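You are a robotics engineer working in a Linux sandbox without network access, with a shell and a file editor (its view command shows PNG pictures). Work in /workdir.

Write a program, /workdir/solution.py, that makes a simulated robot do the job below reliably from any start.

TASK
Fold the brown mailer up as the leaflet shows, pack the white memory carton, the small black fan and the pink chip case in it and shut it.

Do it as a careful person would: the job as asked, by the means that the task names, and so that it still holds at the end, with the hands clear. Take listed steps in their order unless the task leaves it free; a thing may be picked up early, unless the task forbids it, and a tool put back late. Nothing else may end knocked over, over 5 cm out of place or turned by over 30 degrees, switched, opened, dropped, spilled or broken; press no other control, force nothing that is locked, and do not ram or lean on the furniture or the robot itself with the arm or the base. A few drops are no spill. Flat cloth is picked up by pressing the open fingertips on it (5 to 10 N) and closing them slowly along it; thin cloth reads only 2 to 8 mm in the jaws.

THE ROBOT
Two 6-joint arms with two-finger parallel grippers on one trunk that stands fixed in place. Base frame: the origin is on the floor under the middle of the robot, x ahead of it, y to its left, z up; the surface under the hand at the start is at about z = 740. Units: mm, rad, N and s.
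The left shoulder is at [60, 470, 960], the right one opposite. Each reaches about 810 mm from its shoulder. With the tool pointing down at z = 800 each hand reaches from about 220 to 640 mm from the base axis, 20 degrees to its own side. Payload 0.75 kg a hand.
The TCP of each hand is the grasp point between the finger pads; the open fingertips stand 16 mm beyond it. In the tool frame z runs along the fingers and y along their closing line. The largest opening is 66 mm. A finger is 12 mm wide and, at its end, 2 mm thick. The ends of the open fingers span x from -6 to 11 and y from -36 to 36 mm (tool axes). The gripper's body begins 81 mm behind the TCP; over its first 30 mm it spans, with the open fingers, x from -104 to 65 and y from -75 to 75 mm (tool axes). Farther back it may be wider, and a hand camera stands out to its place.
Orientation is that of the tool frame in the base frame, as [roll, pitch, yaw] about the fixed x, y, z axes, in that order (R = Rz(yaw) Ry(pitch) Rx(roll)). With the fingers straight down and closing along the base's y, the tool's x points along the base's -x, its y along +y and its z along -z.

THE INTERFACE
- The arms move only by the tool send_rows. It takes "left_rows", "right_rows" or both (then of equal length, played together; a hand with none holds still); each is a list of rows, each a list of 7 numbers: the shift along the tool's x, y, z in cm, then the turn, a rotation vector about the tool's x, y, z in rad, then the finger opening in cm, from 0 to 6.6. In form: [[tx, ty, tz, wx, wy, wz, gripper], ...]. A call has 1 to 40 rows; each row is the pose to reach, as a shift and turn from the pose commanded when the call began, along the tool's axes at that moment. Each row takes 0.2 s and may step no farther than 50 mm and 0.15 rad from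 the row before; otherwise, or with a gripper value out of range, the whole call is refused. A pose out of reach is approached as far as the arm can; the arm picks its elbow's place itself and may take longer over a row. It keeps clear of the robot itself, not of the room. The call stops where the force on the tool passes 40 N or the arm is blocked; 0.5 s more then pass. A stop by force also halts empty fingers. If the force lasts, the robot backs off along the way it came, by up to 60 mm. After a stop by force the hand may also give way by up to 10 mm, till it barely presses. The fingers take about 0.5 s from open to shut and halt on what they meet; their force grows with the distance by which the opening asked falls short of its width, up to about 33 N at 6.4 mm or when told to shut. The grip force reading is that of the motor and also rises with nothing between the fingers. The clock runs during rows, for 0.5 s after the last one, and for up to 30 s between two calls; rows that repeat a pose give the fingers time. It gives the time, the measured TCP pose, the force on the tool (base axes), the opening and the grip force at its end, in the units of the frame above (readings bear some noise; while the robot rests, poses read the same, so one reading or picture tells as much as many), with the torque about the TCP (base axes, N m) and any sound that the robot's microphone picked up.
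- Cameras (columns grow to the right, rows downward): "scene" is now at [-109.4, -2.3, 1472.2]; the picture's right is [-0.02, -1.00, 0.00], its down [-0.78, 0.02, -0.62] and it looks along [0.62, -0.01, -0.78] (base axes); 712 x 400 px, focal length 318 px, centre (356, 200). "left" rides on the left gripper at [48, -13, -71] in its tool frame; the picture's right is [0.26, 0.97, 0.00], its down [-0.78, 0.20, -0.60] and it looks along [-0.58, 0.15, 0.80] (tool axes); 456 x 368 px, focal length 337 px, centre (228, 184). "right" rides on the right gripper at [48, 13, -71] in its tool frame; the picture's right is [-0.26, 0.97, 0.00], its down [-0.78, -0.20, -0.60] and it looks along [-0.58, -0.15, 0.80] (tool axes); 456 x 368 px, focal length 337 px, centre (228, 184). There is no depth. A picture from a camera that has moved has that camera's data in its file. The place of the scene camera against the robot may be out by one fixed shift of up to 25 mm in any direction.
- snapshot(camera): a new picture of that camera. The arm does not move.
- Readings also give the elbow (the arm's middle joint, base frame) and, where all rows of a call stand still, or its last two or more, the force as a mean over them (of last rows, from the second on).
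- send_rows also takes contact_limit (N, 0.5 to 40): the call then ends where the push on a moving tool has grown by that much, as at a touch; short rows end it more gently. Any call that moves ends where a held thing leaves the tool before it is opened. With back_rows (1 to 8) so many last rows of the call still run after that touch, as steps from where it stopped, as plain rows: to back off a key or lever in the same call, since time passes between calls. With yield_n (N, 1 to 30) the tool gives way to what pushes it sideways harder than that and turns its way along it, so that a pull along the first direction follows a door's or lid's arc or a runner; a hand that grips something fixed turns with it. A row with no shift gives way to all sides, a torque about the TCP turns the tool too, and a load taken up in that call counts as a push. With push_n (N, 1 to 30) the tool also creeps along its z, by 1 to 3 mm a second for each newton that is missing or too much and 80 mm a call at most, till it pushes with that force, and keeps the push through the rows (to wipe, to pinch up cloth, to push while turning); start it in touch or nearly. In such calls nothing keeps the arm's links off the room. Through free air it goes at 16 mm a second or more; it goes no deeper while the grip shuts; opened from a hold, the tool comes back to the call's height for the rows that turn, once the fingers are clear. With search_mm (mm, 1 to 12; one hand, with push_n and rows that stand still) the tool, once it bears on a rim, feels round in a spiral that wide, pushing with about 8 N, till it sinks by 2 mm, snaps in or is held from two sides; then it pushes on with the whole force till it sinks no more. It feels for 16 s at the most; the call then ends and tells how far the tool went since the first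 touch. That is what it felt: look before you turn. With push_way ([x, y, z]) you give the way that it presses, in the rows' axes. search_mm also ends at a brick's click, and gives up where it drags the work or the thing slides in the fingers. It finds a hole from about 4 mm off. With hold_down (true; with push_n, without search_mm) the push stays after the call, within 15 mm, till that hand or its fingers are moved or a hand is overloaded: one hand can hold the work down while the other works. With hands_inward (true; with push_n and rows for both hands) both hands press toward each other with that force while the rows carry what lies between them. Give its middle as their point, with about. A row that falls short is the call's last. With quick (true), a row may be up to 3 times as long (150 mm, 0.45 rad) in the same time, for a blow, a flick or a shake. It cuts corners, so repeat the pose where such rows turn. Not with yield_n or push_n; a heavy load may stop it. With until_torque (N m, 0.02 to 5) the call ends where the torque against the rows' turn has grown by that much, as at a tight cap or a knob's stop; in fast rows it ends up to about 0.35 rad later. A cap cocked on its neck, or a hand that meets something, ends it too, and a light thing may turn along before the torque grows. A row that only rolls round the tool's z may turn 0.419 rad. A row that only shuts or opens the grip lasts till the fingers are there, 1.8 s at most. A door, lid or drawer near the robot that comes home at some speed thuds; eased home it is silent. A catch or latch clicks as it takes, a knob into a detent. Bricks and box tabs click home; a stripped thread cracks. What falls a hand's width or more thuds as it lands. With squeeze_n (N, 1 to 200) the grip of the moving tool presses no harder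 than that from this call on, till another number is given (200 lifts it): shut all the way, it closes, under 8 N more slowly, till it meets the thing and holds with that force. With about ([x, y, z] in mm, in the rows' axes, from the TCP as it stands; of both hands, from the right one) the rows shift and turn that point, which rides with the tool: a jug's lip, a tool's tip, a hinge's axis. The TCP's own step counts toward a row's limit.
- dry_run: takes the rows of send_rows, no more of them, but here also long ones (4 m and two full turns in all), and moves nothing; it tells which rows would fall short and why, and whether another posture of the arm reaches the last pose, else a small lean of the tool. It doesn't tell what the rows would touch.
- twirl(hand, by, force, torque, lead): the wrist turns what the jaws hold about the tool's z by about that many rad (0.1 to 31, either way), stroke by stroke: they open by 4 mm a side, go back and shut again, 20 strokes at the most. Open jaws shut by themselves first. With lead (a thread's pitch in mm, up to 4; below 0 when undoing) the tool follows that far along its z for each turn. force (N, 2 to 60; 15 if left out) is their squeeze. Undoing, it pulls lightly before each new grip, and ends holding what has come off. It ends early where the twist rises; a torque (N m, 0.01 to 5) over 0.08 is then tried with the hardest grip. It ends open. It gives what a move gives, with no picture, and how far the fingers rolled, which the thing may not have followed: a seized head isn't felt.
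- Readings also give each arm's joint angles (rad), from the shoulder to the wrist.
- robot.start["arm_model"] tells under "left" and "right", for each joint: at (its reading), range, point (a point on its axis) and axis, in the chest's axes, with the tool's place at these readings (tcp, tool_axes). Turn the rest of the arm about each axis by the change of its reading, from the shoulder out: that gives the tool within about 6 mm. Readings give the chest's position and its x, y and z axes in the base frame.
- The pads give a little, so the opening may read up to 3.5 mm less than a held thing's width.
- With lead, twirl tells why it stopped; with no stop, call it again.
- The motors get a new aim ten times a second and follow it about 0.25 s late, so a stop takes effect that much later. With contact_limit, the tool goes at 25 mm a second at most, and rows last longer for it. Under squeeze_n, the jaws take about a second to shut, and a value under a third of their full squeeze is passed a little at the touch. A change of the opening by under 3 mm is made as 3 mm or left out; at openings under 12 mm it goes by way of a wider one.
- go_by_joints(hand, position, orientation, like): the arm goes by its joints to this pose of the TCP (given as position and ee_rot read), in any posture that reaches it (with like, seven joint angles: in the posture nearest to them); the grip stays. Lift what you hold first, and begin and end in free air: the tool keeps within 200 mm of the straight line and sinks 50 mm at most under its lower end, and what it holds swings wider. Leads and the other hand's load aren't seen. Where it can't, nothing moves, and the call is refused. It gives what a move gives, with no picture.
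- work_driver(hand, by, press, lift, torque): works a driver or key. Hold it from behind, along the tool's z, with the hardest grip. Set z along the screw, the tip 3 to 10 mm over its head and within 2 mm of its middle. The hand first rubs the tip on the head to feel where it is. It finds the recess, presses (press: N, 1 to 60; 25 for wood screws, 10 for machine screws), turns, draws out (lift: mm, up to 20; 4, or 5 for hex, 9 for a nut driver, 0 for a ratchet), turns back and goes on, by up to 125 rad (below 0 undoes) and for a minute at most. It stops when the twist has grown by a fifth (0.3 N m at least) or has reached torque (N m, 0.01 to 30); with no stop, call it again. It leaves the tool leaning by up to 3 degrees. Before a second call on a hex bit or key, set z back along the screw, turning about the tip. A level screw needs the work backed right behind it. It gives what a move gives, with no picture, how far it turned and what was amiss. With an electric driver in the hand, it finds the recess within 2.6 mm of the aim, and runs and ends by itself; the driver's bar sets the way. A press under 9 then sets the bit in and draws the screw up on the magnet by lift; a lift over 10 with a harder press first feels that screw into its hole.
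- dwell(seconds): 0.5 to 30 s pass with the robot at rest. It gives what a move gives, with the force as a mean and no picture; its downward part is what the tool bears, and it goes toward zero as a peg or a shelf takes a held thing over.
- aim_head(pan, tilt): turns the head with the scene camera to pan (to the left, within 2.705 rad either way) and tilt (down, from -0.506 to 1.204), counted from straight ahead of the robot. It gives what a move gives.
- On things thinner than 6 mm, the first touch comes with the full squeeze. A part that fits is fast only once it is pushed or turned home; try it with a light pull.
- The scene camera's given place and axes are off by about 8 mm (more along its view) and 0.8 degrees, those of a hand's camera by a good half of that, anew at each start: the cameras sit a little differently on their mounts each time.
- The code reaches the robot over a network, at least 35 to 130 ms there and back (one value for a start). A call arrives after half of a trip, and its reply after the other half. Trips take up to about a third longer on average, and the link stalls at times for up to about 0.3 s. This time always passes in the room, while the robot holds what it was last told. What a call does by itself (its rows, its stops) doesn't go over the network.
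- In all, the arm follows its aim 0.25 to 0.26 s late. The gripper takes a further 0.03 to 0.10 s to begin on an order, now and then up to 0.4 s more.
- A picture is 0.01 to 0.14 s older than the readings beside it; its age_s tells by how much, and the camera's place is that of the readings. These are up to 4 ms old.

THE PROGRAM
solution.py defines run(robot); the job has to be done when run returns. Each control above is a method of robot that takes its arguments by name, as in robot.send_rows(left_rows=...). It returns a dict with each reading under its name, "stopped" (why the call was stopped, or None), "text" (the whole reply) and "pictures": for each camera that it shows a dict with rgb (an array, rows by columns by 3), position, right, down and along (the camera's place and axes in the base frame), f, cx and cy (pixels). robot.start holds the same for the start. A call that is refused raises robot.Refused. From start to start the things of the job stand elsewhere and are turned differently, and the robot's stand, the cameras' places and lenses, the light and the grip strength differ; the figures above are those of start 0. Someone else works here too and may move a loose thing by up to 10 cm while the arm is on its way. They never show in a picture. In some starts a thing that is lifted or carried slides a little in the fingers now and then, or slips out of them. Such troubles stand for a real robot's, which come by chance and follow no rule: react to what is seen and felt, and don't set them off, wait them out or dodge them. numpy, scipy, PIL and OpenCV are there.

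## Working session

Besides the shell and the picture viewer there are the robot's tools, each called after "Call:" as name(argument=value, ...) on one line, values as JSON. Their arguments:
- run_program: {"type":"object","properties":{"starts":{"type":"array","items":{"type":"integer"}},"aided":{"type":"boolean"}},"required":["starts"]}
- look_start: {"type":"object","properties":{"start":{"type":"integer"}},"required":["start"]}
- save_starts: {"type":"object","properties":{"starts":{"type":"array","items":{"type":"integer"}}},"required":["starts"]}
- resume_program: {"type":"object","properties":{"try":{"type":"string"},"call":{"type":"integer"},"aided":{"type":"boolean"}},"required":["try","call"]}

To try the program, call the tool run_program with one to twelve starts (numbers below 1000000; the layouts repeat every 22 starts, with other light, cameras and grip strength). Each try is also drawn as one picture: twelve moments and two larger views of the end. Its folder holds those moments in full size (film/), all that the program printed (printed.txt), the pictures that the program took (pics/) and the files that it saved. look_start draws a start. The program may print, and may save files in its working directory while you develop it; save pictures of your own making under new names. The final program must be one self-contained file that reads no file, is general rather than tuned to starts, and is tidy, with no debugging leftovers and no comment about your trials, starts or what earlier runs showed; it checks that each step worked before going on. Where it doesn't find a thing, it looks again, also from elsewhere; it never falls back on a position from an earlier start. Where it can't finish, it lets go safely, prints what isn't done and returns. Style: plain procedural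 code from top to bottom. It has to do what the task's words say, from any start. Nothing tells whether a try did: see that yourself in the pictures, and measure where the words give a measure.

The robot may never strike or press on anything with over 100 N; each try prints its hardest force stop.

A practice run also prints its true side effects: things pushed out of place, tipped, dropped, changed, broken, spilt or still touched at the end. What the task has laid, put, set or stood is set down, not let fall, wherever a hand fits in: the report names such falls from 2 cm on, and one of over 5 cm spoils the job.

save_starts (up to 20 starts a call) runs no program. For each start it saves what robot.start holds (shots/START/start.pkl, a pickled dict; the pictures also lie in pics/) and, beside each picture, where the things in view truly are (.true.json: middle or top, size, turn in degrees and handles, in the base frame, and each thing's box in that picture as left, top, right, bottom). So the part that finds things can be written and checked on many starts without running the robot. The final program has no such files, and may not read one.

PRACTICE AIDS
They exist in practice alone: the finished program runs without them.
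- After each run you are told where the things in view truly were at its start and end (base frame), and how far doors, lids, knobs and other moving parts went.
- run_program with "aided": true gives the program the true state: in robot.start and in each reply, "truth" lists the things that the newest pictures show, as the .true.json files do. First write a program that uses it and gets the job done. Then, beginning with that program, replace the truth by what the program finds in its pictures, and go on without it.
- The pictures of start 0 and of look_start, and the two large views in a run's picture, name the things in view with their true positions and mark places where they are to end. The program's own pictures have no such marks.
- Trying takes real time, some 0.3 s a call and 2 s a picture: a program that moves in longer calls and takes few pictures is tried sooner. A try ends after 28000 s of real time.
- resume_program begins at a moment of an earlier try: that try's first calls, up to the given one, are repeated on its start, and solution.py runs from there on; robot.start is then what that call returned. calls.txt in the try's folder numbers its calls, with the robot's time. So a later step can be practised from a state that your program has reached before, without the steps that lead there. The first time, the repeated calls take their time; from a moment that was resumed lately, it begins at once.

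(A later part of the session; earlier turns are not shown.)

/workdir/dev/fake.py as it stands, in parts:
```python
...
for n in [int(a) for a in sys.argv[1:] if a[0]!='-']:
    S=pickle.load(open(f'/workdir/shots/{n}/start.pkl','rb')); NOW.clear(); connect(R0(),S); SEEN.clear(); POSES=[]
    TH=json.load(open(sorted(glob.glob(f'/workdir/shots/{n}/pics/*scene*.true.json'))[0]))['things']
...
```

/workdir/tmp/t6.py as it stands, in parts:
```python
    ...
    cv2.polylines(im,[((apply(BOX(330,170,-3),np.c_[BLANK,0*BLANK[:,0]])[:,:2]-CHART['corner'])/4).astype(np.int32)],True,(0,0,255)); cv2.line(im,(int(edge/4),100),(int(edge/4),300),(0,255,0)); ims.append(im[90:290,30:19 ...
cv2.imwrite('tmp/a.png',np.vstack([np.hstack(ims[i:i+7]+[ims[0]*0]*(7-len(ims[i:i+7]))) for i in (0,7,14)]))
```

```bash
cd /workdir && W=150 ./o 066_start6
```

```text
/workdir/runs/066_start6
34 CAL t 85.3 [342.9  46.9] 12.4 G (array([ 1.9, -2.1]), np.float64(-0.6)) [-1.  -0.  -0.   3.3 -0.8 -0. ] [-0.4 -0.2  0.1  0.6  0.1 -2.9]
39 LOOK 1 do_job:3 t93 (343,47,12) was   | err   True 0s
40 lay_out:9 l 33,5,58 g65.9/0 F-4,9,1  
45 lay_out:9e1.6 l 35,0,9 g65.9/0 F1,-3,-5  
46 lay_out:9 l 34,4,2 g65.1/0 F-3,9,18  
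47 lay_out:11 l 37,125,3 g65.9/0 F3,-11,9  box-3,113,-4,t0
48 lay_out:12 l 37,126,72 g65.9/0 F0,-1,-5  box-3,116,-4,t0
53 LOOK 2 lay_out:14 t117 (315,159,8) was box-4,-11,11,t0  | err   True 0s
54 lay_out:9 l 32,5,60 g65.9/0 F-3,6,2  
59 lay_out:9e1.6 l 34,1,11 g65.9/0 F-3,4,-0  
60 lay_out:9 l 33,3,2 g64.8/0 F-3,5,24  
61 lay_out:11 l 43,4,2 g65.9/0 F-10,2,20  box7,1,-3,t0
62 lay_out:12 l 43,7,69 g65.9/0 F0,1,-4  box8,2,-3,t0
66 LOOK 3 lay_out:14 t136 (323,162,5) was box4,-8,8,t0  | err   True 0s
67 lay_out:9 l 31,5,60 g65.9/0 F-4,6,3  
71 lay_out:9e0.8 l 36,-0,11 g65.9/0 F4,-6,-5  
72 lay_out:9 l 34,3,2 g65.1/0 F-4,4,21  
73 lay_out:11 l 25,4,2 g65.9/0 F9,-5,7  box-5,1,-2,t0
74 lay_out:12 l 24,4,70 g65.9/0 F-0,-0,-5  box-6,1,-2,t0
78 LOOK 4 lay_out:14 t154 (317,162,3) was box-2,-8,6,t0  | err   True 0s
79 lay_out:9 l 32,3,60 g65.9/0 F-5,6,2  
84 lay_out:9e0.3 l 35,-0,10 g65.9/0 F0,-1,-6  
85 lay_out:9 l 35,2,2 g65.1/0 F-2,4,18  
86 lay_out:11 l 43,6,2 g65.9/0 F-3,-7,13  box5,4,-1,t0
87 lay_out:12 l 42,9,71 g65.9/0 F0,-0,-6  box5,6,-1,t0
91 LOOK 5 lay_out:14 t173 (322,168,2) was box2,-2,5,t0  | err   True 0s
92 hold_down:4 r -10,-36,53 g65.9/0 F-5,-12,2  
97 hold_down:4e3.5 r -9,-31,7 g65.9/0 F-1,-1,-4  box2,3,0,t0
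98 hold_down:4 r -9,-33,5 g65.9/0 F-3,-7,25  box2,3,0,t0
99 crack_lid:3 l 188,106,57 g65.9/0 F-8,4,3  box2,3,0,t0
104 crack_lid:3e1.4 l 193,104,7 g65.9/0 F2,-1,-5  box2,3,0,t0
105 crack_lid:3 l 193,104,2 g65.1/0 F-10,3,10  box2,3,0,t0
106 crack_lid:4 l 192,104,2 g65.9/0 F2,-2,-4  box2,3,0,t0
107 crack_lid:5 l 205,115,8 g27.4/8 F17,2,-3  box0,4,1,t0
108 crack_lid:7 l 154,115,102 g20.7/2 F15,1,-0 bw=5 Lw=7 lid=55 box-1,4,2,t0
109 crack_lid:10 l 147,107,128 g20.0/0 F1,0,-4 bw=-0 Lw=0 lid=18 box-1,4,2,t0
113 LOOK 6 crack_lid:11 t220 (321,172,4) was box-1,4,2,t0 lid=18 bw=-0 | err   True 0s
114 stand_lid_up:9 l 197,108,81 g50.0/0 F-12,4,1  
119 stand_lid_up:10e1.0 l 201,106,25 g50.0/0 F7,-2,-4  
120 stand_lid_up:11 l 98,115,94 g50.3/1 F10,-3,-2 bw=10 Lw=8 lid=77 
121 stand_lid_up:13 l 123,50,95 g50.3/1 F-6,5,0 Lw=1 lid=70 
122 stand_lid_up:14 l 124,49,96 g1.9/31 F-6,5,1 lid=81 
123 take_lid:8 r -38,-113,75 g65.9/0 F4,10,-4 bw=7 
124 fold_walls:3 l 193,-10,95 g1.9/31 F-11,8,1  box59,-16,-20,t0
128 LOOK 7 fold_walls:4 t247 (381,160,-16) was box-4,-1,-1,t0 bw=6 lid=82 | err   True 0s
129 hold_down:4 r -81,-46,53 g0.0/24 F-0,-13,2  
134 hold_down:4e2.6 r -80,-41,8 g0.0/24 F0,2,-4  
135 hold_down:4 r -80,-44,5 g0.0/25 F-2,-21,26  
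136 crease_front:7 l 35,53,243 g2.6/31 F15,-2,-2 fw=56 Ro=3 lid=22 box-26,3,0,t56
137 crease_front:8w l 33,53,244 g2.6/31 F7,2,-6 bw=10 box-27,4,0,t56
138 crease_front:9 r -109,-81,65 g0.0/24 F1,12,-3 fw=31 bw=1 Ro=-2 lid=31 box-60,-4,0,t50
139 crease_front:10 l 119,49,90 g1.9/31 F1,-0,6 lid=86 box-6,-2,0,t1
143 LOOK 8 crease_front:11 t276 (375,161,-16) was box-6,-2,0,t1 fw=30 bw=1 lid=87 | err   True 0s
144 hold_down:4 r -21,-51,53 g65.9/0 F-2,-12,2  
149 hold_down:4e3.8 r -20,-47,7 g65.9/0 F2,10,-5 lid=89 
150 hold_down:4 r -20,-49,5 g65.5/0 F-0,-0,24  
151 raise_back:3 l 64,51,146 g3.0/31 F23,-6,-1 bw=106 lid=-32 
152 raise_back:4 l 49,53,148 g3.3/31 F24,-2,7 lid=-22 tk=-3 Rw=-11 box-2,3,1,t0
153 raise_back:5 r -69,-173,127 g65.9/0 F1,9,-3 lid=-32 Rw=-1 box-18,0,0,t0
154 raise_back:6 l 17,50,137 g1.9/31 F5,-1,10 bw=127 lid=-46 box-18,0,0,t0
158 LOOK 9 raise_back:7 t298 (358,166,-16) was box-18,0,0,t0 bw=128 lid=-47 | err   True 0s
159 fold_walls:7 l 97,41,136 g3.0/31 F-15,4,12 lid=-50 tk=2 box44,-1,-9,t0
160 park:3 r 43,-241,218 g65.9/0 F-4,-10,-3 bw=124 box-15,-3,-1,t0
163 LOOK 10 fold_walls:8 t302 (400,153,-25) was box-15,-3,-1,t0 bw=124 lid=-50 | err   True 0s
164 overfold_back:2 l 4,49,130 g2.2/31 F11,-2,8 bw=138 Lb=-3 lid=-44 
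165 overfold_back:4 l -8,49,125 g2.6/31 F8,-2,14 bw=141 Lb=-9 lid=-41 
166 overfold_back:5w l -9,49,124 g2.6/31 F5,-0,10 Lb=-14 tk=-1 
167 overfold_back:4 l -14,49,121 g2.6/31 F6,-0,17 bw=145 Lb=-17 
168 overfold_back:5w l -16,49,120 g2.6/31 F4,1,13 Lb=-22 
169 overfold_back:4 l -20,49,118 g2.6/31 F2,-1,19 bw=148 Lb=-25 
170 overfold_back:5w l -21,49,117 g2.6/32 F0,1,14 Lb=-31 
171 overfold_back:6 l 67,49,149 g1.9/31 F-7,1,4 bw=92 Lb=-15 lid=-14 Rb=-15 box-9,-1,0,t0
172 overfold_back:7 l 67,50,146 g65.9/0 F-14,3,-1 bw=86 box-9,-1,0,t0
173 overfold_back:8 l 14,209,164 g65.9/0 F13,0,0  box-9,-1,0,t0
178 LOOK 11 overfold_back:9 t338 (392,156,-25) was box-9,-1,0,t0 bw=86 lid=-13 Lb=-15 Rb=-15 | err   True 0s
179 take_front:7 l -146,57,92 g44.0/0 F-1,-1,2  
182 take_front:8e1.6 l -103,55,16 g44.0/0 F5,-4,-7  
183 take_front:9 l -96,54,26 g6.3/31 F4,0,3 fw=37 
184 take_front:10 l -102,55,41 g2.6/32 F6,-2,-5 fw=52 box-17,-1,-1,t2
185 take_front:12 l -48,56,46 g2.6/31 F-6,2,4 fw=101 bw=83 lid=-11 box2,-1,-2,t2
186 take_front:13 l -61,56,45 g2.2/31 F9,-2,-2 fw=88 
187 take_front:14 l -62,52,45 g2.2/31 F-2,-3,10  
188 fold_sides:1 l -50,35,45 g2.2/31 F-8,8,20  box10,-14,1,t0
192 LOOK 12 fold_sides:2 t357 (395,139,-24) was box-4,9,-2,t0 fw=90 | err   True 0s
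193 fold_front_ear:5 r -84,-174,82 g0.0/21 F1,2,4 fw=91 
197 fold_front_ear:6e2.2 r -82,-136,28 g0.0/21 F-0,-3,-5  
198 fold_front_ear:7 r -33,-65,30 g0.0/21 F1,-14,2 Rf=154 
199 fold_front_ear:8w r -34,-64,30 g0.0/21 F-0,-6,2 Rf=157 
200 fold_front_ear:9 r 9,-153,63 g0.0/21 F2,9,-5 Rf=93 
201 fold_back_ear:14 r 60,-219,62 g0.0/22 F1,8,-5  box3,-1,0,t0
204 fold_back_ear:15e2.7 r 117,-123,15 g0.0/21 F1,-1,-4  box3,-1,0,t0
205 fold_back_ear:16 r 37,-62,18 g0.0/22 F-0,-9,3 Rb=148 box3,-1,0,t0
206 fold_back_ear:17w r 38,-61,18 g0.0/22 F-0,-4,2 bw=80 box3,-1,0,t0
207 fold_back_ear:18 r 10,-210,97 g0.0/22 F-0,8,-6 Rb=88 box3,-1,0,t0
211 LOOK 13 fold_side:3 t408 (397,136,-24) was box3,-2,0,t0 Rf=93 Rb=88 | err   True 0s
212 raise_side:11 r 15,-245,93 g65.9/0 F1,2,3  
213 raise_side:14 l -62,55,68 g2.2/31 F1,0,-4 fw=84 box-1,1,1,t9
216 raise_side:15e2.0 r 14,-185,36 g65.9/0 F1,3,-5  box0,0,1,t10
217 raise_side:16 l -64,53,45 g2.2/31 F-3,9,28 fw=92 Ro=10 Rt=5 Ri=4 box-6,4,1,t0
218 raise_side:17 r 14,-67,117 g65.9/0 F-2,-12,0 Ro=90 box-6,3,1,t0
219 raise_side:18w r 14,-66,118 g65.9/0 F-2,-9,2  box-6,3,1,t0
220 raise_side:19 r 14,-257,159 g65.9/0 F2,7,-4 Rt=1 Ri=1 box-6,3,1,t0
221 fold_side:8 l -107,-32,44 g2.2/32 F7,1,1 fw=87 box-31,-51,25,t0
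222 park:3 r -59,-238,219 g65.9/0 F0,0,-6 Ro=48 box3,2,1,t0
225 LOOK 14 fold_side:9 t437 (348,102,1) was box3,2,1,t0 Ro=48 | err   True 0s
226 roll_side:6 r -4,-266,112 g65.9/0 F-6,-6,-0  
229 roll_side:7e2.1 r -1,-248,67 g65.9/0 F1,1,-5  
230 roll_side:8 r 2,-86,58 g65.9/0 F1,0,5 Ro=90 Rt=75 Ri=28 Rb=96 box0,3,2,t0
231 roll_side:10 r 2,-81,53 g53.6/0 F-7,-13,3 Ri=37 box-1,2,2,t0
232 roll_side:10 r 1,-80,38 g45.9/0 F1,1,5 bw=82 Rt=79 Ri=54 box-1,2,2,t0
233 roll_side:10 r -0,-81,26 g37.7/0 F1,1,5 Rt=82 Ri=66 Rb=89 box-1,2,1,t0
234 roll_side:10 r -2,-85,19 g30.3/1 F7,15,-4 Ri=77 box-2,2,1,t0
235 roll_side:11 r -2,-93,20 g8.1/31 F8,15,-3 Rf=90 Rt=70 Ri=110 
236 roll_side:13 r -2,-93,20 g8.1/31 F7,15,-3  
237 roll_side:17 r -2,-93,18 g8.9/7 F2,4,11 Rt=75 Ri=106 box-2,1,1,t0
238 roll_side:17 r -1,-93,14 g9.2/8 F-6,-9,10  box-2,1,1,t0
239 roll_side:19 r -4,-95,16 g8.1/31 F-1,3,-9  box-3,-1,0,t1
239 GIVEUP the right wall does not lock ['do_job', 'fold_sides', 'fold_side', 'require']
239 END t 461.7 fw=87 Lf=-1 Lo=1 Rf=90 bw=83 Ro=90 Lt=1 Lb=-14 Rt=76 Li=1 Lw=1 Ri=105 lid=-9 tk=-1 Rw=-1 Rb=90
```

```bash
cd /workdir && cat src/c_see.py; cat tmp/t1.py; ls shots/14 shots/14/pics; python3 -c "
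import json
d=json.load(open('shots/14/pics/000_scene.true.json'))
for t in (d if isinstance(d,list) else d['things']):
    if 'now' not in t: print(t)
" | cut -c1-300
```

```text
# ---------------------------------------------------------------- pictures

PLATE = (195., 833.)
SEATS = {camera: np.eye(4) for camera in (*HANDS, 'scene')}
BLANK = np.array(mirrored([
    (-111, .1), (-113, 6), (-118, 9.5), (-122, 10.5), (-122, 95.5), (-119, 96), (-119, 123), (-104, 149.8),
    (-60.5, 150), (-60.5, 162.3), (-56.5, 162.3), (-56.5, 168), (-53.2, 229.2), (-42, 229.2), (-40, 231.5),
    (-22, 231.5), (-20, 229.2), (20, 229.2), (22, 231.5), (40, 231.5), (42, 229.2), (53.2, 229.2), (56.5, 168),
    (56.5, 162.3), (60.5, 162.3), (60.5, 150), (104, 149.8), (119, 123), (119, 96), (122, 95.5), (123, 88),
    (125.3, 94), (129.2, 104.6), (136, 114), (144.8, 123), (158, 132.8), (172.4, 141), (211.3, 141), (229.5, 88),
    (237, 88), (237, 82.5), (273, 82.5), (283, 79.7), (290.7, 72.3), (293.7, 61.5)]))


def nudge(x):
    return pose(spin(np.radians(x[:3])), x[3:6])


def on_table(x, y, yaw):
    return pose(turn(Z, yaw), [x, y, TABLE])


def picture(camera):
    return view_of(camera, NOW['robot'].snapshot(camera=camera)['pictures'][camera])


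def view_of(camera, shot):
    """A picture with its camera's pose, its brightness and its tint (card is redder than the table)."""
    rgb = cv2.GaussianBlur(shot['rgb'].astype(np.float32), (0, 0), .7)
    given = camera_pose(shot)
    light, tint = rgb.mean(2), np.log((rgb[..., 0] + 12) / (rgb[..., 2] + 12))
    bright = light > .45 * np.percentile(light, 80)
    grey = tint[bright & (abs(tint) < .14)]
    view = dict(camera=camera, f=shot['f'], centre=np.array([shot['cx'], shot['cy']]) - .5, given=given, rgb=rgb,
                light=light, bright=bright, tint=tint - (np.median(grey) if grey.size > 500 else .03))
    if camera in HANDS:
        view['q'] = solve(camera, given @ inverse(ARM[camera]['mount']), ARM[camera]['q'], -.1)[0]
    view['eye'] = eye(view, SEATS[camera], ARM.get(camera, {}).get('offset'))
    view['bright'] &= ~behind_plate(view)
    return view


def behind_plate(view):
    """The pixels that show the robot's own base plate."""
    v, u = np.indices(view['light'].shape)
    rays = np.dstack([(u - view['centre'][0]), (v - view['centre'][1]), np.full(u.shape, view['f'])]) @ view['eye'][:3, :3].T
    x, _, z = view['eye'][:3, 3]
    return (rays[..., 2] < 0) & (z > PLATE[1]) & ((x - PLATE[0]) * -rays[..., 2] + (z - PLATE[1]) * rays[..., 0] < 0)


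def eye(view, seat, offset):
    hand = view['camera']
    return (forward(hand, view['q'] + offset) @ ARM[hand]['mount'] if hand in HANDS else view['given']) @ seat


def project(view, C, points):
    p = (points - C[:3, 3]) @ C[:3, :3]
    return p[..., :2] / np.maximum(p[..., 2:], 1) * view['f'] + view['centre']


def from_above(view, image, corner, size, pitch, z):
    """An image of the view, resampled as a map of a level plane (rows along y, columns along x)."""
    y, x = np.mgrid[:size[1], :size[0]] * pitch
    uv = project(view, view['eye'], np.dstack([x + corner[0], y + corner[1], np.full(x.shape, z)]))
    return cv2.remap(image.astype(np.float32), uv.astype(np.float32), None, cv2.INTER_LINEAR)


def dashes(line, spacing, shortest=0.):
    """Short pieces along a line of points, each as a pair of points."""
    pieces = []
    for a, b in zip(line, line[1:]):
        length = np.linalg.norm(b - a)
        count = max(1, int(length / spacing)) if length > shortest else 0
        pieces += [[a + (b - a) * (i + 1) / (count + 1) + k * unit(b - a) for k in (0, .1)] for i in range(count)]
    return np.array(pieces)


def find_edges(image, valid, pieces, radius, least):
    """Across each projected piece, the steepest fall of the image toward its right: index, place and normal."""
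    along = pieces[:, 1] - pieces[:, 0]
    normal = along[:, ::-1] * [-1, 1] / (np.linalg.norm(along, axis=1)[:, None] + 1e-9)
    offsets = np.arange(-radius, radius + .01, .5 if radius > 6 else .25)

    def sample(layer, shift):
        uv = pieces[:, :1] + (offsets + shift)[:, None] * normal[:, None]
        return map_coordinates(layer.astype(np.float32), [uv[..., 1], uv[..., 0]], order=1)
    fall = (sample(image, -1) - sample(image, 1)) * (sample(valid, -2.5) * sample(valid, 2.5) > .9)
    best = fall.argmax(1)
    index = np.flatnonzero((fall.max(1) > least) & (best > 0) & (best < len(offsets) - 1))
    peak = np.maximum(fall - .6 * fall.max(1)[:, None], 0) * (abs(offsets - offsets[best, None]) < 2) + 1e-9
    return index, (pieces[:, 0] + (peak @ offsets / peak.sum(1))[:, None] * normal)[index], normal[index]


def fit(model, searches, spread, radii, x=None):
    """Parameters that lay the model's projected pieces on the edges found; also the misses (px) in each picture."""
    x = np.zeros(len(spread)) if x is None else x
    for radius in radii:
        found = [search(pieces, radius) for search, pieces in zip(searches, model(x))]

        def misses(x):
            return [((pieces[index, 0] - uv) * normal).sum(1) for pieces, (index, uv, normal) in zip(model(x), found)]
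        scale = max(.5, radius / 5)
        x = least_squares(lambda x: np.concatenate([miss / np.sqrt(1 + (miss / scale) ** 2 / 2) for miss in misses(x)]
                                                   + [x / spread * 2 * scale]), x, x_scale=spread, max_nfev=8).x
    return x, misses(x)


# ---------------------------------------------------------------- finding the blank, and calibrating on it

RIM = dashes(np.c_[BLANK, np.full(len(BLANK), CARD)][[0, *range(len(BLANK))[::-1]]], 5, 7)
LOOKOUTS = {'left': [((460, 340, 970), 135), ((460, 200, 1070), 0), ((260, 60, 1070), 315), ((260, 200, 1070), 90),
                     ((460, 200, 1070), 225), ((260, 340, 1070), 270)],
            'right': [((260, -140, 970), 270), ((460, -20, 1070), 0), ((260, 80, 1070), 0), ((260, 80, 1070), 135),
                      ((360, -140, 970), 180), ((460, -200, 1020), 180)]}


def rim_search(view):
    return lambda pieces, radius: find_edges(view['tint'], view['bright'], pieces, radius, .06)


def finger_rims(hand):
    """The outlines of the open fingertips as the hand's own camera sees them, in the tool frame."""
    rims = []
    for k in (-1, 1):
        low, high = (1.4, 4.1) if k != SIDES[hand] else (3.4, 3.2)
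        line = np.array([(-1.65 - low, 33 * k, 0), (-1.65, 33 * k, 16), (8.6, 33 * k, 16), (8.6 + high, 33 * k, 6)])
        rims.append(dashes(line[::k], 2.))
    return np.concatenate(rims)


def match_blank(view, near, reach, yaws):
    """The pose near a point that lays the flat blank best on the card in a picture, and its score (1 at best)."""
    pitch, half = 4., 80
    card = np.clip((view['tint'] - .11) / .04, -1, 1) * view['bright']
    corner = np.asarray(near[:2]) - reach - half * pitch
    chart = from_above(view, card, corner, [int(2 * reach / pitch) + 2 * half + 1] * 2, pitch, TABLE + CARD)
    found = []
    for yaw in yaws:
        shape = np.zeros((2 * half + 1,) * 2, np.float32)
        cv2.fillPoly(shape, [(BLANK @ turn(Z, yaw)[:2, :2].T / pitch + half).round().astype(np.int32)], 1)
        _, score, _, cell = cv2.minMaxLoc(cv2.matchTemplate(chart, shape, cv2.TM_CCORR))
        found.append((score / shape.sum(), *(corner + (np.array(cell) + half) * pitch), yaw))
    score, x, y, yaw = max(found)
    return on_table(x, y, yaw), score


def facing(hand, position, target, roll=None):
    """The tool pose that puts the hand's camera at a position and points it at a target."""
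    along = unit(np.asarray(target, float) - position)
    right = unit(np.cross(along, along * [-1, -1, 0] if roll is None else turn(Z, roll)[:, 0]))
    return pose(np.c_[right, np.cross(along, right), along], position) @ inverse(ARM[hand]['mount'])


def seen_alone(view, guess):
    """The camera's pose in the blank's frame from this picture alone, or None."""
    rough = inverse(match_blank(view, guess[:3, 3], 100, heading(guess) + np.arange(-12, 13, 3))[0]) @ view['eye']
    x, (misses,) = fit(lambda x: [project(view, nudge(x) @ rough, RIM)], [rim_search(view)],
                       np.array([3., 3, 3, 15, 15, 15]), (20, 12, 6, 3, 3))
    return nudge(x) @ rough if (abs(misses) < 1).sum() > 60 else None


def seat_by_fingers(hand, view, light):
    """The shift of a hand camera on its mount that puts the fingertips where they show."""
    shifts = np.mgrid[-16:17, -16:17, -18:19:2].reshape(3, -1).T.astype(float)
    pieces = project(view, np.eye(4), apply(inverse(ARM[hand]['mount']), finger_rims(hand)) - shifts[:, None, None])
    along = pieces[..., 1, :] - pieces[..., 0, :]
    normal = along[..., ::-1] * [-1, 1] / np.linalg.norm(along, axis=-1)[..., None]
    outside, inside = (map_coordinates(light, (pieces[..., 0, :] + k * normal).T[::-1], order=1) for k in (-3, 3))
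    return shifts[(outside - inside).sum(0).argmax()]


def fit_arms(views, box):
    """Fit the joint offsets, the cameras' seats and the blank's pose to pictures of the blank and the fingertips."""
    def unpack(x):
        return (dict(left=np.radians(x[:6]), right=np.radians(x[6:12]), scene=None),
                dict(left=nudge(x[12:18]), right=nudge(x[18:24]), scene=nudge(x[24:30])),
                box @ pose(turn(Z, x[32]), [x[30], x[31], 0]))

    def model(x):
        offsets, seats, blank = unpack(x)
        eyes = [inverse(blank) @ eye(view, seats[view['camera']], offsets[view['camera']]) for view in views]
        return ([project(view, C, RIM) for view, C in zip(views, eyes)]
                + [project(own[hand][0], ARM[hand]['mount'] @ seats[hand], fingers[hand]) for hand in HANDS])

    def rim(view):
        alone = project(view, view['alone'], RIM)
        return lambda pieces, radius: rim_search(view)(alone if radius > 3 else pieces, 3)

    def tips(hand):
        return lambda pieces, radius: find_edges(light[hand], light[hand] >= 0, pieces, min(radius, 6), 15)
    own = {hand: [view for view in views if view['camera'] == hand] for hand in HANDS}
    light = {hand: np.max([view['light'] for view in own[hand]], 0) for hand in HANDS}
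    fingers = {hand: finger_rims(hand) for hand in HANDS}
    x = np.zeros(33)
    x[15:18], x[21:24] = (seat_by_fingers(hand, own[hand][0], light[hand]) for hand in HANDS)
    spread = np.array([1.5, 1, 1, 3, 2, 3] * 2 + [.5, .5, .5, 4, 4, 4] * 2 + [.8, .8, .8, 15, 15, 15, 30, 30, 4])
    x, misses = fit(model, [*map(rim, views), *map(tips, HANDS)], spread, (100, 20, 6, 3, 3), x)
    agreeing = [(abs(miss) < 2).sum() > max(10, .6 * len(miss)) for miss in misses]
    return unpack(x), agreeing[0] and sum(agreeing) >= len(agreeing) - 1


def park(hand, **options):
    """Hold a hand clear of the mailer, with its camera on it."""
    x, y, _ = NOW['box'][:3, 3]
    swing(hand, facing(hand, [x - 80, y + 300 * SIDES[hand], 1040], [x + 25, y, TABLE + 55]), rest=2, **options)


def stand_back():
    for hand in HANDS:
        swing(hand, facing(hand, [240, 420 * SIDES[hand], 1060], [380, 80, TABLE]), grip=66, rest=2)


def find_blank():
    for pan in (.05, .35, -.25):
        take_readings(NOW['robot'].aim_head(pan=pan, tilt=.97))
        stand_back()
        view = picture('scene')
        box, score = match_blank(view, [380, 100], 280, range(-180, 180, 5))
        if score > .4:
            return view, box
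    raise GiveUp('the mailer is not to be seen')


def calibrate():
    """Find the blank and use it to learn how the arms and the cameras truly stand."""
    for _ in range(3):
        scene, box = find_blank()
        views = [scene]
        for hand in HANDS:
            for position, roll in LOOKOUTS[hand]:
                goal = facing(hand, position, apply(box, [40, 0, 0]), roll)
                if posture_for(hand, [goal])[1] < 5:
                    swing(hand, goal, rest=2)
                    views.append(picture(hand))
            stand_back()
        views.append(picture('scene'))
        for view in views:
            view['alone'] = seen_alone(view, box)
        views = [view for view in views if view['alone'] is not None]
        if all(sum(view['camera'] == camera for view in views) >= (4 if camera in HANDS else 2) for camera in SEATS):
            (offsets, seats, NOW['box']), agreed = fit_arms(views, box)
            if agreed:
                SEATS.update(seats)
                for hand, arm in ARM.items():
                    arm.update(aim=arm['aim'] - arm['offset'] + offsets[hand], offset=offsets[hand])
                return
    raise GiveUp('the pictures of the mailer do not agree')
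exec(open('/workdir/dev/geo.py').read())
import glob
_track=track
for f in sorted(glob.glob('/workdir/src/[c-g]_*.py')): exec(open(f).read())
np.set_printoptions(precision=2)
def qs(h,path):
    D=[path[0]]
    for M in path[1:]:
        n=steps_between(D[-1],M,20); A=D[-1]; D+=[between(A,M,(i+1)/n) for i in range(n)]
    q,m=posture_for(h,D); Q=[q]; miss=0
    for M in D: q,e=solve(h,M,q); Q.append(q); miss=max(miss,e)
    Q=np.array(Q); lo,hi=ARM[h]['range'].T
    return 'miss %.0f q5 %.2f..%.2f q4 %.1f..%.1f q6 %.1f..%.1f step %.2f mg %.2f'%(miss,Q[:,4].min(),Q[:,4].max(),Q[:,3].min(),Q[:,3].max(),Q[:,5].min(),Q[:,5].max(),abs(np.diff(Q,axis=0)).max(),np.minimum(Q-lo,hi-Q).min())
if __name__=='__main__':
  for B in ((415,150,-24),(415,200,-24),(405,150,-10),(390,170,-5),(400,230,-15)):
    NOW['box']=BOX(*B); s=-1; hand='right'
    for az,t in (((88,72),(46,40)),((95,85),(50,46)),((88,72),(54,50))):
        R = lean(90, t[0]+2, 150)
        behind=lambda ear,gap=6: on_box(lean(np.interp(ear,[50,150],az),np.interp(ear,[50,120],t),150),behind_ear(hand,'back',ear,20,42,gap))
        bs=lambda u,v,z: on_box(R,[u,s*v,z])
        P=[bs(60,215,70),bs(118,170,36),bs(118,122,17),bs(95,130,17),bs(70,137,17)]+[behind(e) for e in (25,50,75,100,120,135,150,156)]
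        print(B,az,t,qs(hand,P),'room',min(vs_room(hand,M,0)[1] for M in P))
shots/14:
pics
start.pkl

shots/14/pics:
000_left.json
000_left.png
000_left.true.json
000_right.json
000_right.png
000_right.true.json
000_scene.json
000_scene.png
000_scene.true.json
{'name': 'brown mailer', 'centre': [400.0, 173.0, 741.0], 'size': [196.0, 118.0, 3.0], 'yaw': -88.0, 'tilt': 0, 'foot_top_z': [740.0, 743.0], 'box': [206, 177, 286, 231]}
{'name': 'white memory carton', 'centre': [505.0, -231.0, 756.0], 'size': [92.0, 40.0, 17.0], 'yaw': -85.0, 'tilt': 0, 'foot_top_z': [748.0, 765.0], 'box': [369, 135, 404, 156]}
{'name': 'brown mailer inside', 'top': [404.0, 173.0, 743.0], 'size': [152.0, 91.0], 'yaw': -88.0}
{'name': 'small black fan', 'centre': [420.0, -239.0, 756.0], 'size': [50.0, 50.0, 16.0], 'yaw': -81.0, 'tilt': 0, 'foot_top_z': [748.0, 764.0], 'box': [385, 157, 410, 178]}
{'name': 'pink chip case', 'centre': [587.0, -223.0, 756.0], 'size': [62.0, 42.0, 16.0], 'yaw': -90.0, 'tilt': 0, 'foot_top_z': [748.0, 764.0], 'box': [365, 118, 388, 134]}
{'name': 'order board', 'centre': [505.0, -231.0, 744.0], 'size': [130.0, 290.0, 8.0], 'yaw': -85.0, 'tilt': 0, 'foot_top_z': [740.0, 748.0], 'box': [351, 110, 427, 194]}
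```

```bash
cd /workdir && cat > tmp/edges.py <<'E'
import cv2,json,numpy as np
T=[]
for n in range(20):
    im=cv2.imread(f'shots/{n}/pics/000_scene.png'); j=json.load(open(f'shots/{n}/pics/000_scene.json'))
    if n==0: print(j.keys())
    import pickle; s=pickle.load(open(f'shots/{n}/start.pkl','rb'))['pictures']['scene']
    C=np.array([s['right'],s['down'],s['along']]).T; p=np.array(s['position'])
    r,c=np.mgrid[:200,:300]; P=np.dstack([850-r*4.,650-c*4.,np.full(r.shape,740.)])
    q=(P-p)@C; uv=(q[...,:2]/q[...,2:]*s['f']+[s['cx'],s['cy']]).astype(np.float32)
    o=cv2.remap(s['rgb'][...,::-1].copy(),uv,None,cv2.INTER_LINEAR)
    for x in (200,300): cv2.line(o,(0,int((850-x)/4)),(12,int((850-x)/4)),(0,0,255),1); cv2.line(o,(288,int((850-x)/4)),(299,int((850-x)/4)),(0,0,255),1)
    cv2.putText(o,str(n),(2,14),0,.5,(0,255,255),1); T.append(o)
cv2.imwrite('tmp/a.png',np.vstack([np.hstack(T[i:i+5]) for i in range(0,20,5)]))
E
python3 tmp/edges.py
```

```text
dict_keys(['position', 'right', 'down', 'along', 'f', 'cx', 'cy', 'age_s'])
```

View /workdir/tmp/a.png

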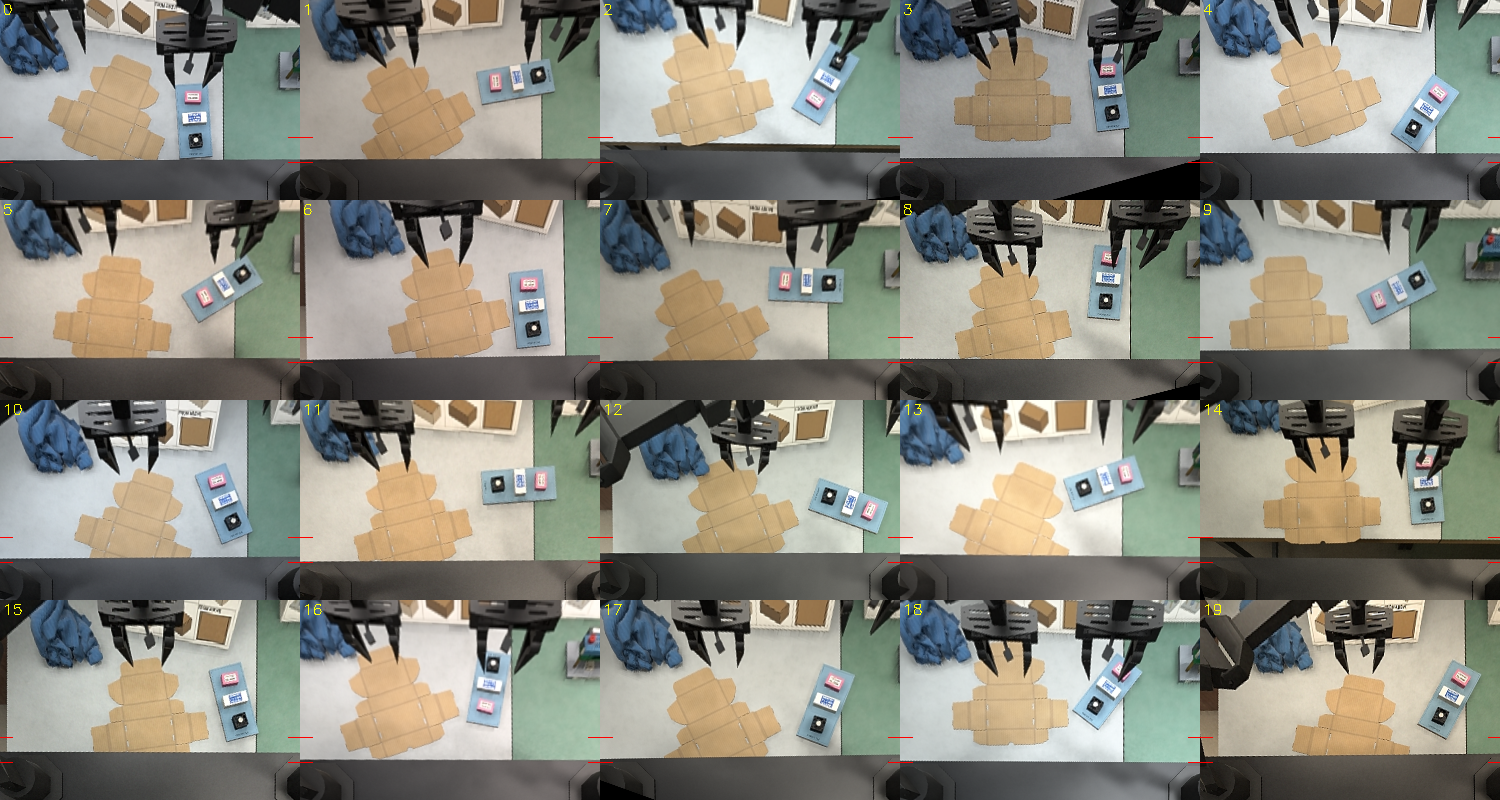

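```bash
cd /workdir && ls runs | tail -22 | tr '\n' ' '; for r in 055 057 060; do d=$(ls -d runs/${r}*); echo $d; grep -n -i -B9 -A4 -m1 "click\|Ri=1[01]\|Li=1[01]" $d/out.txt | cut -c1-200; done; W=150 ./o 066_start3 | tail -18
```

```text
053_start6 054_start6 055_start6 056_start6 057_start6 058_start6 059_start6 060_start6 061_start6 062_start6 063_start6 064_start6 065_start19 065_start3 065_start4 065_start9 066_start0 066_start14 066_start19 066_start3 066_start6 066_start9 runs/055_start6
runs/057_start6
1-131 down l [-63.4  48.2  48.2] g 2.2 30.8 F [-1.  1.  4.] {riwa: 65, rowa: 89, rwato: 97, rfe: 89, fwa: 86, bwa: 86, l: -11} [-1.  1.  2.] 2 1
2-132 shut r [ -0.4 -92.3  34. ] g 14.8 30.9 F [-0. -0. -4.] {riwa: 91, rowa: 89, rwato: 78, rfe: 89, fwa: 86, bwa: 86, l: -11} [ 1. -0.  3.] 0 1
3-134 shut r [  1.2 -94.   35.1] g 8.1 31.1 F [-1.  1. -6.] {riwa: 111, rowa: 90, rwato: 69, rfe: 90, fwa: 85, bwa: 86, l: -11} [ 2. -0.  3.] 1 1
4-135 light r [  1.1 -94.1  35.2] g 8.9 8.0 F [ 4. 10. -4.] {riwa: 111, rowa: 90, rwato: 69, rfe: 90, fwa: 85, bwa: 86, l: -11} [ 2. -0.  3.] 1 1
5:136 26 r [  0.9 -94.1  30.5] g 9.2 6.5 F [-1.  0. 10.] {riwa: 100, rowa: 90, rwato: 80, rfe: 90, fwa: 85, bwa: 86, l: -11} [2. 1. 1.] 0 0 heard: click, click
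6-137 20 r [  0.9 -94.   24.5] g 9.2 7.4 F [-5. -4. 12.] {riwa: 99, rowa: 90, rwato: 81, rfe: 90, fwa: 86, bwa: 87, l: -11} [2. 1. 1.] 0 0
7-138 12 r [  1.7 -94.   16.8] g 9.2 6.9 F [-0.  0. 11.] {rowa: 90, riwa: 98, rfe: 90, rwato: 82, fwa: 86, bwa: 88, l: -11} [2. 1. 1.] 0 0
8-139 MARK pressed
9-140 open r [ -0.9 -98.2   5. ] g 40.3 0.2 F [1. 2. 2.] {rowa: 90, riwa: 97, rfe: 90, rwato: 82, fwa: 86, bwa: 88, l: -11} [2. 1. 2.] 0 0
runs/060_start6
6-183 (54, 76) l [ 0.2 57.6 74.7] g 65.9 0.2 F [-6.  6.  4.] {riwa: 98, rowa: 90, rwato: 82, lwato: 66, liwa: 12, rbe: 90, lowa: 90, lfe: 93, lbe: 94, fwa: 87} [-0.  0.  1.] 0 0
7-184 (52, 56) l [ 1.  53.9 55.6] g 65.9 0.1 F [2. 0. 4.] {riwa: 98, rowa: 90, lwato: 95, rwato: 82, liwa: 11, rbe: 90, lowa: 90, lfe: 93, lbe: 94, fwa: 87} [-0.  0.  1.] 0 0
8-185 (54, 50, 54) l [ 1.6 55.  50.7] g 53.6 0.0 F [-4.  5.  6.] {riwa: 98, rowa: 90, lwato: 99, rwato: 82, liwa: 16, lowa: 88, rbe: 90, lfe: 90, lbe: 90, fwa: 87} [-0.  0.  1.] 0 0
9-186 (58, 36, 46) l [ 1.3 57.6 37.9] g 45.9 0.2 F [ 2. -2.  6.] {riwa: 98, rowa: 90, lwato: 99, liwa: 34, rwato: 82, lowa: 88, lfe: 89, rbe: 90, lbe: 89, fwa: 87} [-0.  1.  1.] 0 0
10-187 (64, 24, 38) l [ 1.1 63.  25.5] g 38.1 1.0 F [ 0. -2.  6.] {riwa: 98, rowa: 90, liwa: 50, lowa: 89, lwato: 98, rwato: 82, lfe: 90, rbe: 90, lbe: 89, fwa: 87, bwa: 88} [-0.  1.  1.] 0 0
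11-188 (72, 18, 30) l [ 0.4 71.1 18.8] g 30.3 1.3 F [-3.  1.  4.] {riwa: 98, rowa: 90, liwa: 63, lowa: 89, rwato: 82, lfe: 89, lwato: 98, rbe: 90, lbe: 90, fwa: 87, bwa: 88} [-0.  1.  1.] 0 0
12-189 shut l [-1.1 92.9 21.5] g 8.1 31.4 F [  8. -10.  -6.] {liwa: 111, lowa: 90, riwa: 98, rowa: 90, rwato: 83, lfe: 90, lwato: 69, rbe: 90, lbe: 90, fwa: 87, bwa: 88} [-1.  3.  2.] 0 0
13-189 MARK shut
14-190 light l [-1.3 92.9 21.6] g 8.9 8.0 F [ 6. -8. -5.] {liwa: 111, lowa: 90, riwa: 98, rowa: 90, rwato: 83, lfe: 90, lwato: 69, rbe: 90, lbe: 90, fwa: 87, bwa: 88} [-1.  3.  2.] 0 0
15:191 17 l [-1.  93.2 18. ] g 9.2 6.4 F [ 0. -2. 12.] {liwa: 100, lowa: 90, riwa: 98, rowa: 90, rwato: 83, lfe: 90, lwato: 81, lbe: 90, rbe: 90, fwa: 88, bwa: 88} [-1.  3.  1.] 0 0 heard: click, clic
16-192 12 l [-0.5 93.3 13.7] g 9.2 6.3 F [-3. -1. 11.] {lowa: 90, liwa: 100, riwa: 98, rowa: 90, rwato: 83, lfe: 90, lwato: 81, lbe: 90, rbe: 90, fwa: 88, bwa: 88} [-1.  3.  1.] 0 0
17-192 MARK rolled
18-193 open l [-2.3 97.9  6.3] g 40.3 0.1 F [ 0. -1.  3.] {riwa: 98, rowa: 90, lowa: 90, liwa: 98, rwato: 83, lfe: 90, rbe: 90, lbe: 90, lwato: 81, fwa: 89, bwa: 89} [-1.  3.  2.] 0 0
19-195 up l [-20.3 221.3 147.7] g 40.3 0.0 F [ 8. -3. -2.] {riwa: 98, rowa: 90, rwato: 83, rbe: 90, fwa: 89, bwa: 89, l: -11, lwato: 81, lowa: 90, lfe: 90} [-1.  3.  1.] 0 0
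183 raise_side:18w r 15,-66,118 g65.9/1 F-2,-10,1  box-2,5,1,t0
184 raise_side:19 r 16,-255,159 g65.8/0 F3,8,-4 Rt=1 Ri=1 box-2,5,1,t0
185 fold_side:8 l -109,-31,43 g2.4/23 F6,-2,-3 fw=88 Ro=47 bw=79 lid=-7 box-33,-49,26,t0
189 LOOK 11 fold_side:9 t411 (348,105,3) was box3,5,3,t0 Ro=47 | err   True 0s
190 roll_side:6 r -4,-269,111 g65.8/0 F-6,-4,1  
193 roll_side:7e2.4 r -1,-248,66 g65.8/0 F-0,-0,-6  
194 roll_side:8 r 2,-88,57 g65.4/0 F-2,-6,5 Ro=90 Rf=95 Rt=70 Rb=97 Ri=38 box0,2,1,t0
195 roll_side:10 r -0,-82,51 g53.4/0 F-6,-11,4 Ri=46 
196 roll_side:10 r -2,-82,36 g46.6/1 F-1,-3,4 Rb=93 Ri=68 
197 roll_side:10 r -3,-82,25 g37.8/1 F0,0,4 Rb=89 Ri=80 
198 roll_side:10 r -2,-85,19 g30.2/1 F8,13,-4 Rf=91 Ri=90 
199 roll_side:11 r -2,-94,20 g8.3/23 F8,13,-2 bw=82 Ri=111 
200 roll_side:13 r -2,-94,20 g8.3/23 F8,12,-2  
201 roll_side:17 r -3,-94,18 g9.0/6 F-0,1,12  
202 roll_side:17 r -2,-94,12 g9.0/6 F-4,-2,10  
203 roll_side:19 r -2,-96,19 g8.3/22 F9,13,-7 Rt=67 box-1,-2,0,t2
203 GIVEUP the right wall does not lock ['do_job', 'fold_sides', 'fold_side', 'require']
203 END t 436.6 fw=88 Ro=90 Rf=90 bw=83 Rt=67 Lf=0 Lo=2 Rb=90 Ri=113 Lb=-13 Lt=1 Li=1 Lw=1 lid=-7 Rw=-1 tk=-1
```

```bash
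cd /workdir && cat src/f_pack.py src/g_shut.py; cat dev/fakeall.sh; wc -l dev/fake.py
```

```text
# ---------------------------------------------------------------- packing

ITEMS = {'memory carton': dict(size=(92, 40, 17), place=-42), 'fan': dict(size=(50, 50, 16), place=36),
         'chip case': dict(size=(62, 42, 16), place=-5.5)}
HAND_BODY = np.array([(x, y, z) for x, half in ((-104, 28), (-34, 75), (24, 75), (63, 28)) for y in (-half, half) for z in (-78, -135)])


def match_item(view, name, near, reach):
    raise GiveUp('no item finder')


def find_item(name):
    stand_back()
    item, score = match_item(picture('scene'), name, [450, -150], 330)
    require(score > .5, 'the %s is not to be seen' % name)
    return item


def raised(M, height):
    return pose(np.eye(3), height * Z) @ M


def way_into_box(name, grip):
    """The right hand's poses from beside the mailer to an item's place in it."""
    place = ITEMS[name]['place']
    return [NOW['box'] @ pose(np.eye(3), p) @ grip for p in ([-10, -220, 84], [3, place, 84], [3, place, CARD])]


def choose_grip(name, item):
    """Of the ways to take an item across its width, the one that the arm follows best: the item's turn and the grip."""
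    def strain(path):
        body = apply(path[-1], HAND_BODY)
        crowding = np.minimum(PLATE[0] - body[:, 0], PLATE[1] + 15 - body[:, 2]).max()
        return posture_for('right', path)[1] + max(0, crowding) / 2
    length, width, _ = ITEMS[name]['size']
    choices = []
    for tilt in (8, 13, 18, 23):
        grip = at(lean(0, tilt, 180), [0, 0, 3.5 + tilt / 12])
        setting_down = strain(way_into_box(name, grip))
        for turned in range(0, 360, 90 if length == width else 180):
            taking = item @ pose(turn(Z, turned), np.zeros(3)) @ grip
            detour = abs(heading(inverse(NOW['box']) @ item @ pose(turn(Z, turned), np.zeros(3))))
            choices.append((setting_down + strain([raised(taking, 80), taking]) + tilt / 20 + detour / 200, turned, grip))
    return min(choices, key=lambda choice: choice[0])[1:]


def pick(name):
    """Take an item, looking again from just over it; gives its pose and the grip."""
    item = find_item(name)
    for _ in range(4):
        turned, grip = choose_grip(name, item)
        item = item @ pose(turn(Z, turned), np.zeros(3))
        lift_clear('right')
        swing('right', raised(item @ grip, 80), [item @ grip], grip=66, squeeze_n=200)
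        place('right', raised(item @ grip, 55), tolerance=3, rest=2)
        seen, score = match_item(picture('right'), name, item[:3, 3], 130)
        period = 90 if name == 'fan' else 180
        twist = (heading(inverse(item) @ seen) + period / 2) % period - period / 2
        moved = np.linalg.norm((seen - item)[:2, 3])
        item = pose(turn(Z, heading(item) + twist), seen[:3, 3]) if score > .5 else find_item(name)
        if score > .5 and moved < 20 and abs(twist) < 20:
            place('right', raised(item @ grip, 22), tolerance=1.5)
            place('right', item @ grip, tolerance=1.5, tries=2, step=10)
            set_grip('right', 0, rest=3)
            return item, grip
    raise GiveUp('the %s does not stay where it is seen' % name)


def lift_clear(hand):
    low = TABLE + 110 - tip(hand)[2]
    if low > 0:
        lift(hand, low)


def make_room():
    """Open the fingers between the carton and the fan, to leave a gap for the chip case."""
    R, v = lean(0, 18, 180), ITEMS['chip case']['place']
    place('right', [on_box(R, [3, v, 80]), on_box(R, [3, v, 30])], grip=0, tolerance=1.5)
    place('right', on_box(R, [3, v, 8]), tolerance=1.5, tries=2, step=10)
    for width in (20, 34, 48):
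        set_grip('right', width, rest=2)
    move('right', on_box(R, [3, v, 90]), grip=40)


def pack(name):
    width = ITEMS[name]['size'][1]
    for _ in range(4):
        item, grip = pick(name)
        beside, over, goal = way_into_box(name, grip)
        if holds('right', width - 6, width + 4):
            lift('right', 70, step=15)
        if holds('right', width - 6, width + 4):
            swing('right', beside, [over, goal])
        if holds('right', width - 6, width + 4):
            move('right', over, step=20)
        if holds('right', width - 6, width + 4):
            place('right', raised(goal, 24), tolerance=1.5, step=15)
            move('right', goal, step=6, push=-2 * Z)
            set_grip('right', ARM['right']['width'] + 8, rest=3)
            lift('right', 85, step=15)
            return
        set_grip('right', 66, rest=2)
        lift_clear('right')
    raise GiveUp('the %s does not stay in the fingers' % name)


def let_go_of_wall(hand):
    set_grip(hand, 30, rest=2)
    leave(hand, [0, 0, 85], [-20, 80 * SIDES[hand], 40])


def take_wall(hand):
    R, v = lean(0, 0, 180), 94 * SIDES[hand]
    swing(hand, on_box(R, [-10, v * 1.6, 130]), [on_box(R, [0, v, 40])], grip=34, squeeze_n=200)
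    place(hand, [on_box(R, [0, v, 100]), on_box(R, [0, v, 75])], tolerance=2)
    move(hand, on_box(R, [0, v, 38]), step=12)
    set_grip(hand, 0, rest=3)
    require(holds(hand, 5, 12), 'the %s wall is not in the fingers' % hand)


def pack_all():
    let_go_of_wall('right')
    park('right')
    carry('left', 355, 65, 35, 3, wrist=('right', [-78, 36, 206]),
          shifts=[(dx, dy, turned) for dx in (0, -10, -20) for dy in range(0, 81, 8) for turned in (0, -8, -16)])
    let_go_of_wall('left')
    look(front=87, back=88, lid=-12)
    pack('memory carton')
    pack('fan')
    make_room()
    pack('chip case')
    look()

# ---------------------------------------------------------------- the wings, the tuck and the lid

def tuck_grip(lid, tuck, v, yaw, sideways=0, depth=22):
    """The pose of a hand that pinches the tuck, leaning sideways toward the side that it is not on."""
    point = on_panel('tuck', [236.1 + depth, v, CARD / 2], dict(back=88, lid=lid, tuck=tuck))
    return on_box(turn(Y, 2 - lid - tuck) @ lean(yaw, sideways, yaw), point)


def fold_wing(hand, holder):
    """One hand holds the lid upright by the tuck; the other sweeps a wing far round with closed fingers."""
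    s, lid = SIDES[hand], angle('back') + angle('lid') - 88
    R = lean(-80 * s, 70, -80 * s)

    def holding(lid):
        return tuck_grip(lid, 0, -45 * s, 90 * s, 45, 25)

    def behind(wing, out=36, gap=6):
        return on_box(R, on_panel(hand + ' wing', [190, s * (87.3 + out), CARD / 2 - gap], {'back': 88, hand + ' wing': wing}))
    swing(holder, backed(holding(lid), 75), [holding(0)], grip=66, squeeze_n=200)
    place(holder, holding(lid), tolerance=3)
    set_grip(holder, 0, rest=3)
    require(holds(holder), 'the tuck is not in the fingers')
    move(holder, holding(0), step=10, push=-5 * Z)
    start = min(angle(hand + ' wing'), 0) - 5
    swing(hand, behind(start, 110, 25), [behind(-20), behind(166)], grip=0, squeeze_n=200)
    place(hand, behind(start, gap=18), tolerance=3)
    move(hand, [behind(wing) for wing in (*range(0, 141, 20), 155, 166)], step=12)
    wait(10)
    move(hand, [behind(wing, gap=10) for wing in (140, 120, 100, 80, 60)] + [behind(50, 110, 15)], step=20)
    look(holder, lid=0, **{hand + ' wing': 90})


def hold_wall():
    """Press the right hand's open fingertips on the top of the right wall."""
    beside, over, on = (on_box(lean(85, 55, 85), p, [8, 0, 16]) for p in ([0, -135, 100], [0, -94, 72], [0, -94, 64]))
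    swing('right', beside, [on], grip=56)
    place('right', over, tolerance=1.5)
    move('right', on, step=6, push=-7 * Z)


def fold_tuck():
    """Pinch the tuck, fold it over, and bring the lid forward with it."""
    def path(*stages):
        return [tuck_grip(lid, tuck, 30, -90) for lid, tuck in stages]
    set_grip('left', 50, rest=2)
    place('left', path((-5, 0)), tolerance=3, step=20)
    set_grip('left', 0, rest=3)
    require(holds('left'), 'the tuck is not in the fingers')
    move('left', path((0, 0)), step=10)
    carry('left', 402, 100, 0)
    look('left', lid=0)
    hold_wall()
    move('left', path((0, 0), (-3, 15), (-5, 30), (-8, 50), (-12, 70), (-16, 90), (-20, 108)), step=12, push=-2 * Z)
    move('left', path((-10, 98), (5, 83), (20, 68), (34, 54)), step=12, push=-2 * Z)
    set_grip('left', 40, rest=3)
    move('left', backed(aimed('left'), 45))
    lift('left', 75)
    look('right', lid=6, tuck=54, back=90)


def shut_lid():
    """The front fingertip steers the tuck in behind the front wall; the rear one presses the lid home."""
    def on_tuck(lid, tuck, tilt, high=0):
        point = on_panel('tuck', [236.1 + 30, 35, 0], dict(back=90, lid=lid, tuck=tuck))
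        return on_box(turn(Y, -tilt) @ lean(0, 0, -90), point + high * Z, fingertip(-1, 56))

    def on_top(lid, tilt, width):
        point = on_panel('lid', [121.9 + 62, 35, 0], dict(back=90, lid=lid))
        return on_box(turn(Y, -tilt) @ lean(0, 0, -90), point, fingertip(1, width + 2))
    lid, tuck = angle('back') + angle('lid') - 90, angle('tuck')
    path = [on_tuck(*stage) for stage in ((lid, tuck, 0), (lid + 10, tuck + 16, 0), (28, 90, 0), (40, 108, 0),
                                          (50, 115, 5), (60, 115, 10), (68, 115, 15))]
    swing('left', on_tuck(lid, tuck, 10, 42), path, grip=54)
    place('left', on_tuck(lid, tuck, 0, 10), tolerance=2)
    move('left', path, step=8)
    move('left', on_top(69, 12, 54), step=8)
    move('left', on_top(70, 0, 66), grip=66, step=8)
    move('left', [on_top(lid, 0, 66) for lid in (78, 85, 91)], step=5, push=-4 * Z, rest=3)
    lift('left', 70)
    leave('right', [0, -6, 16], [0, -100, 50])
    look(lid=90, tuck=92, back=90)


def shut():
    take_wall('left')
    carry('left', 360, 85, -5, 3)
    let_go_of_wall('left')
    look()
    fold_wing('left', 'right')
    set_grip('right', 66, rest=2)
    move('right', backed(aimed('right'), 80))
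    look(lid=-10)
    fold_wing('right', 'left')
    fold_tuck()
    shut_lid()
    require(angle('back') + angle('lid') > 174, 'the lid is not shut')


def do_job():
    calibrate()
    NOW['angles'] = {}
    look()
    fold_walls()
    fold_sides()
    pack_all()
    shut()
cd /workdir; (python3 dev/fake.py $1 0 1 2 3 4 5 6 7 8 9 > tmp/f1.txt & python3 dev/fake.py $1 10 11 12 13 14 15 16 17 18 19 > tmp/f2.txt; wait); grep -hv '^  ' tmp/f1.txt tmp/f2.txt | sed "s/'//g;s/(385,160,-15),//;s/(415,150,-24),//;s/(395,130,-22),//;s/(345,100,0),//;s/(365,105,-5),//;s/(355,70,35),//;s/,(360,85,-5)//;s/,(402,100,0)//"; grep -h '^  ' tmp/f1.txt tmp/f2.txt | tr -d "(,'" | awk '{j=4; while(j<NF && $j !~ /^-?[0-9q]/) j++; k=$1; for(i=2;i<j;i++) k=k" "$i; n[k]++; if(n[k]<8) v[k]=v[k]" "$j} END{for(k in n) print k,n[k]":",v[k]}' | sort | cut -c1-170
72 dev/fake.py
```

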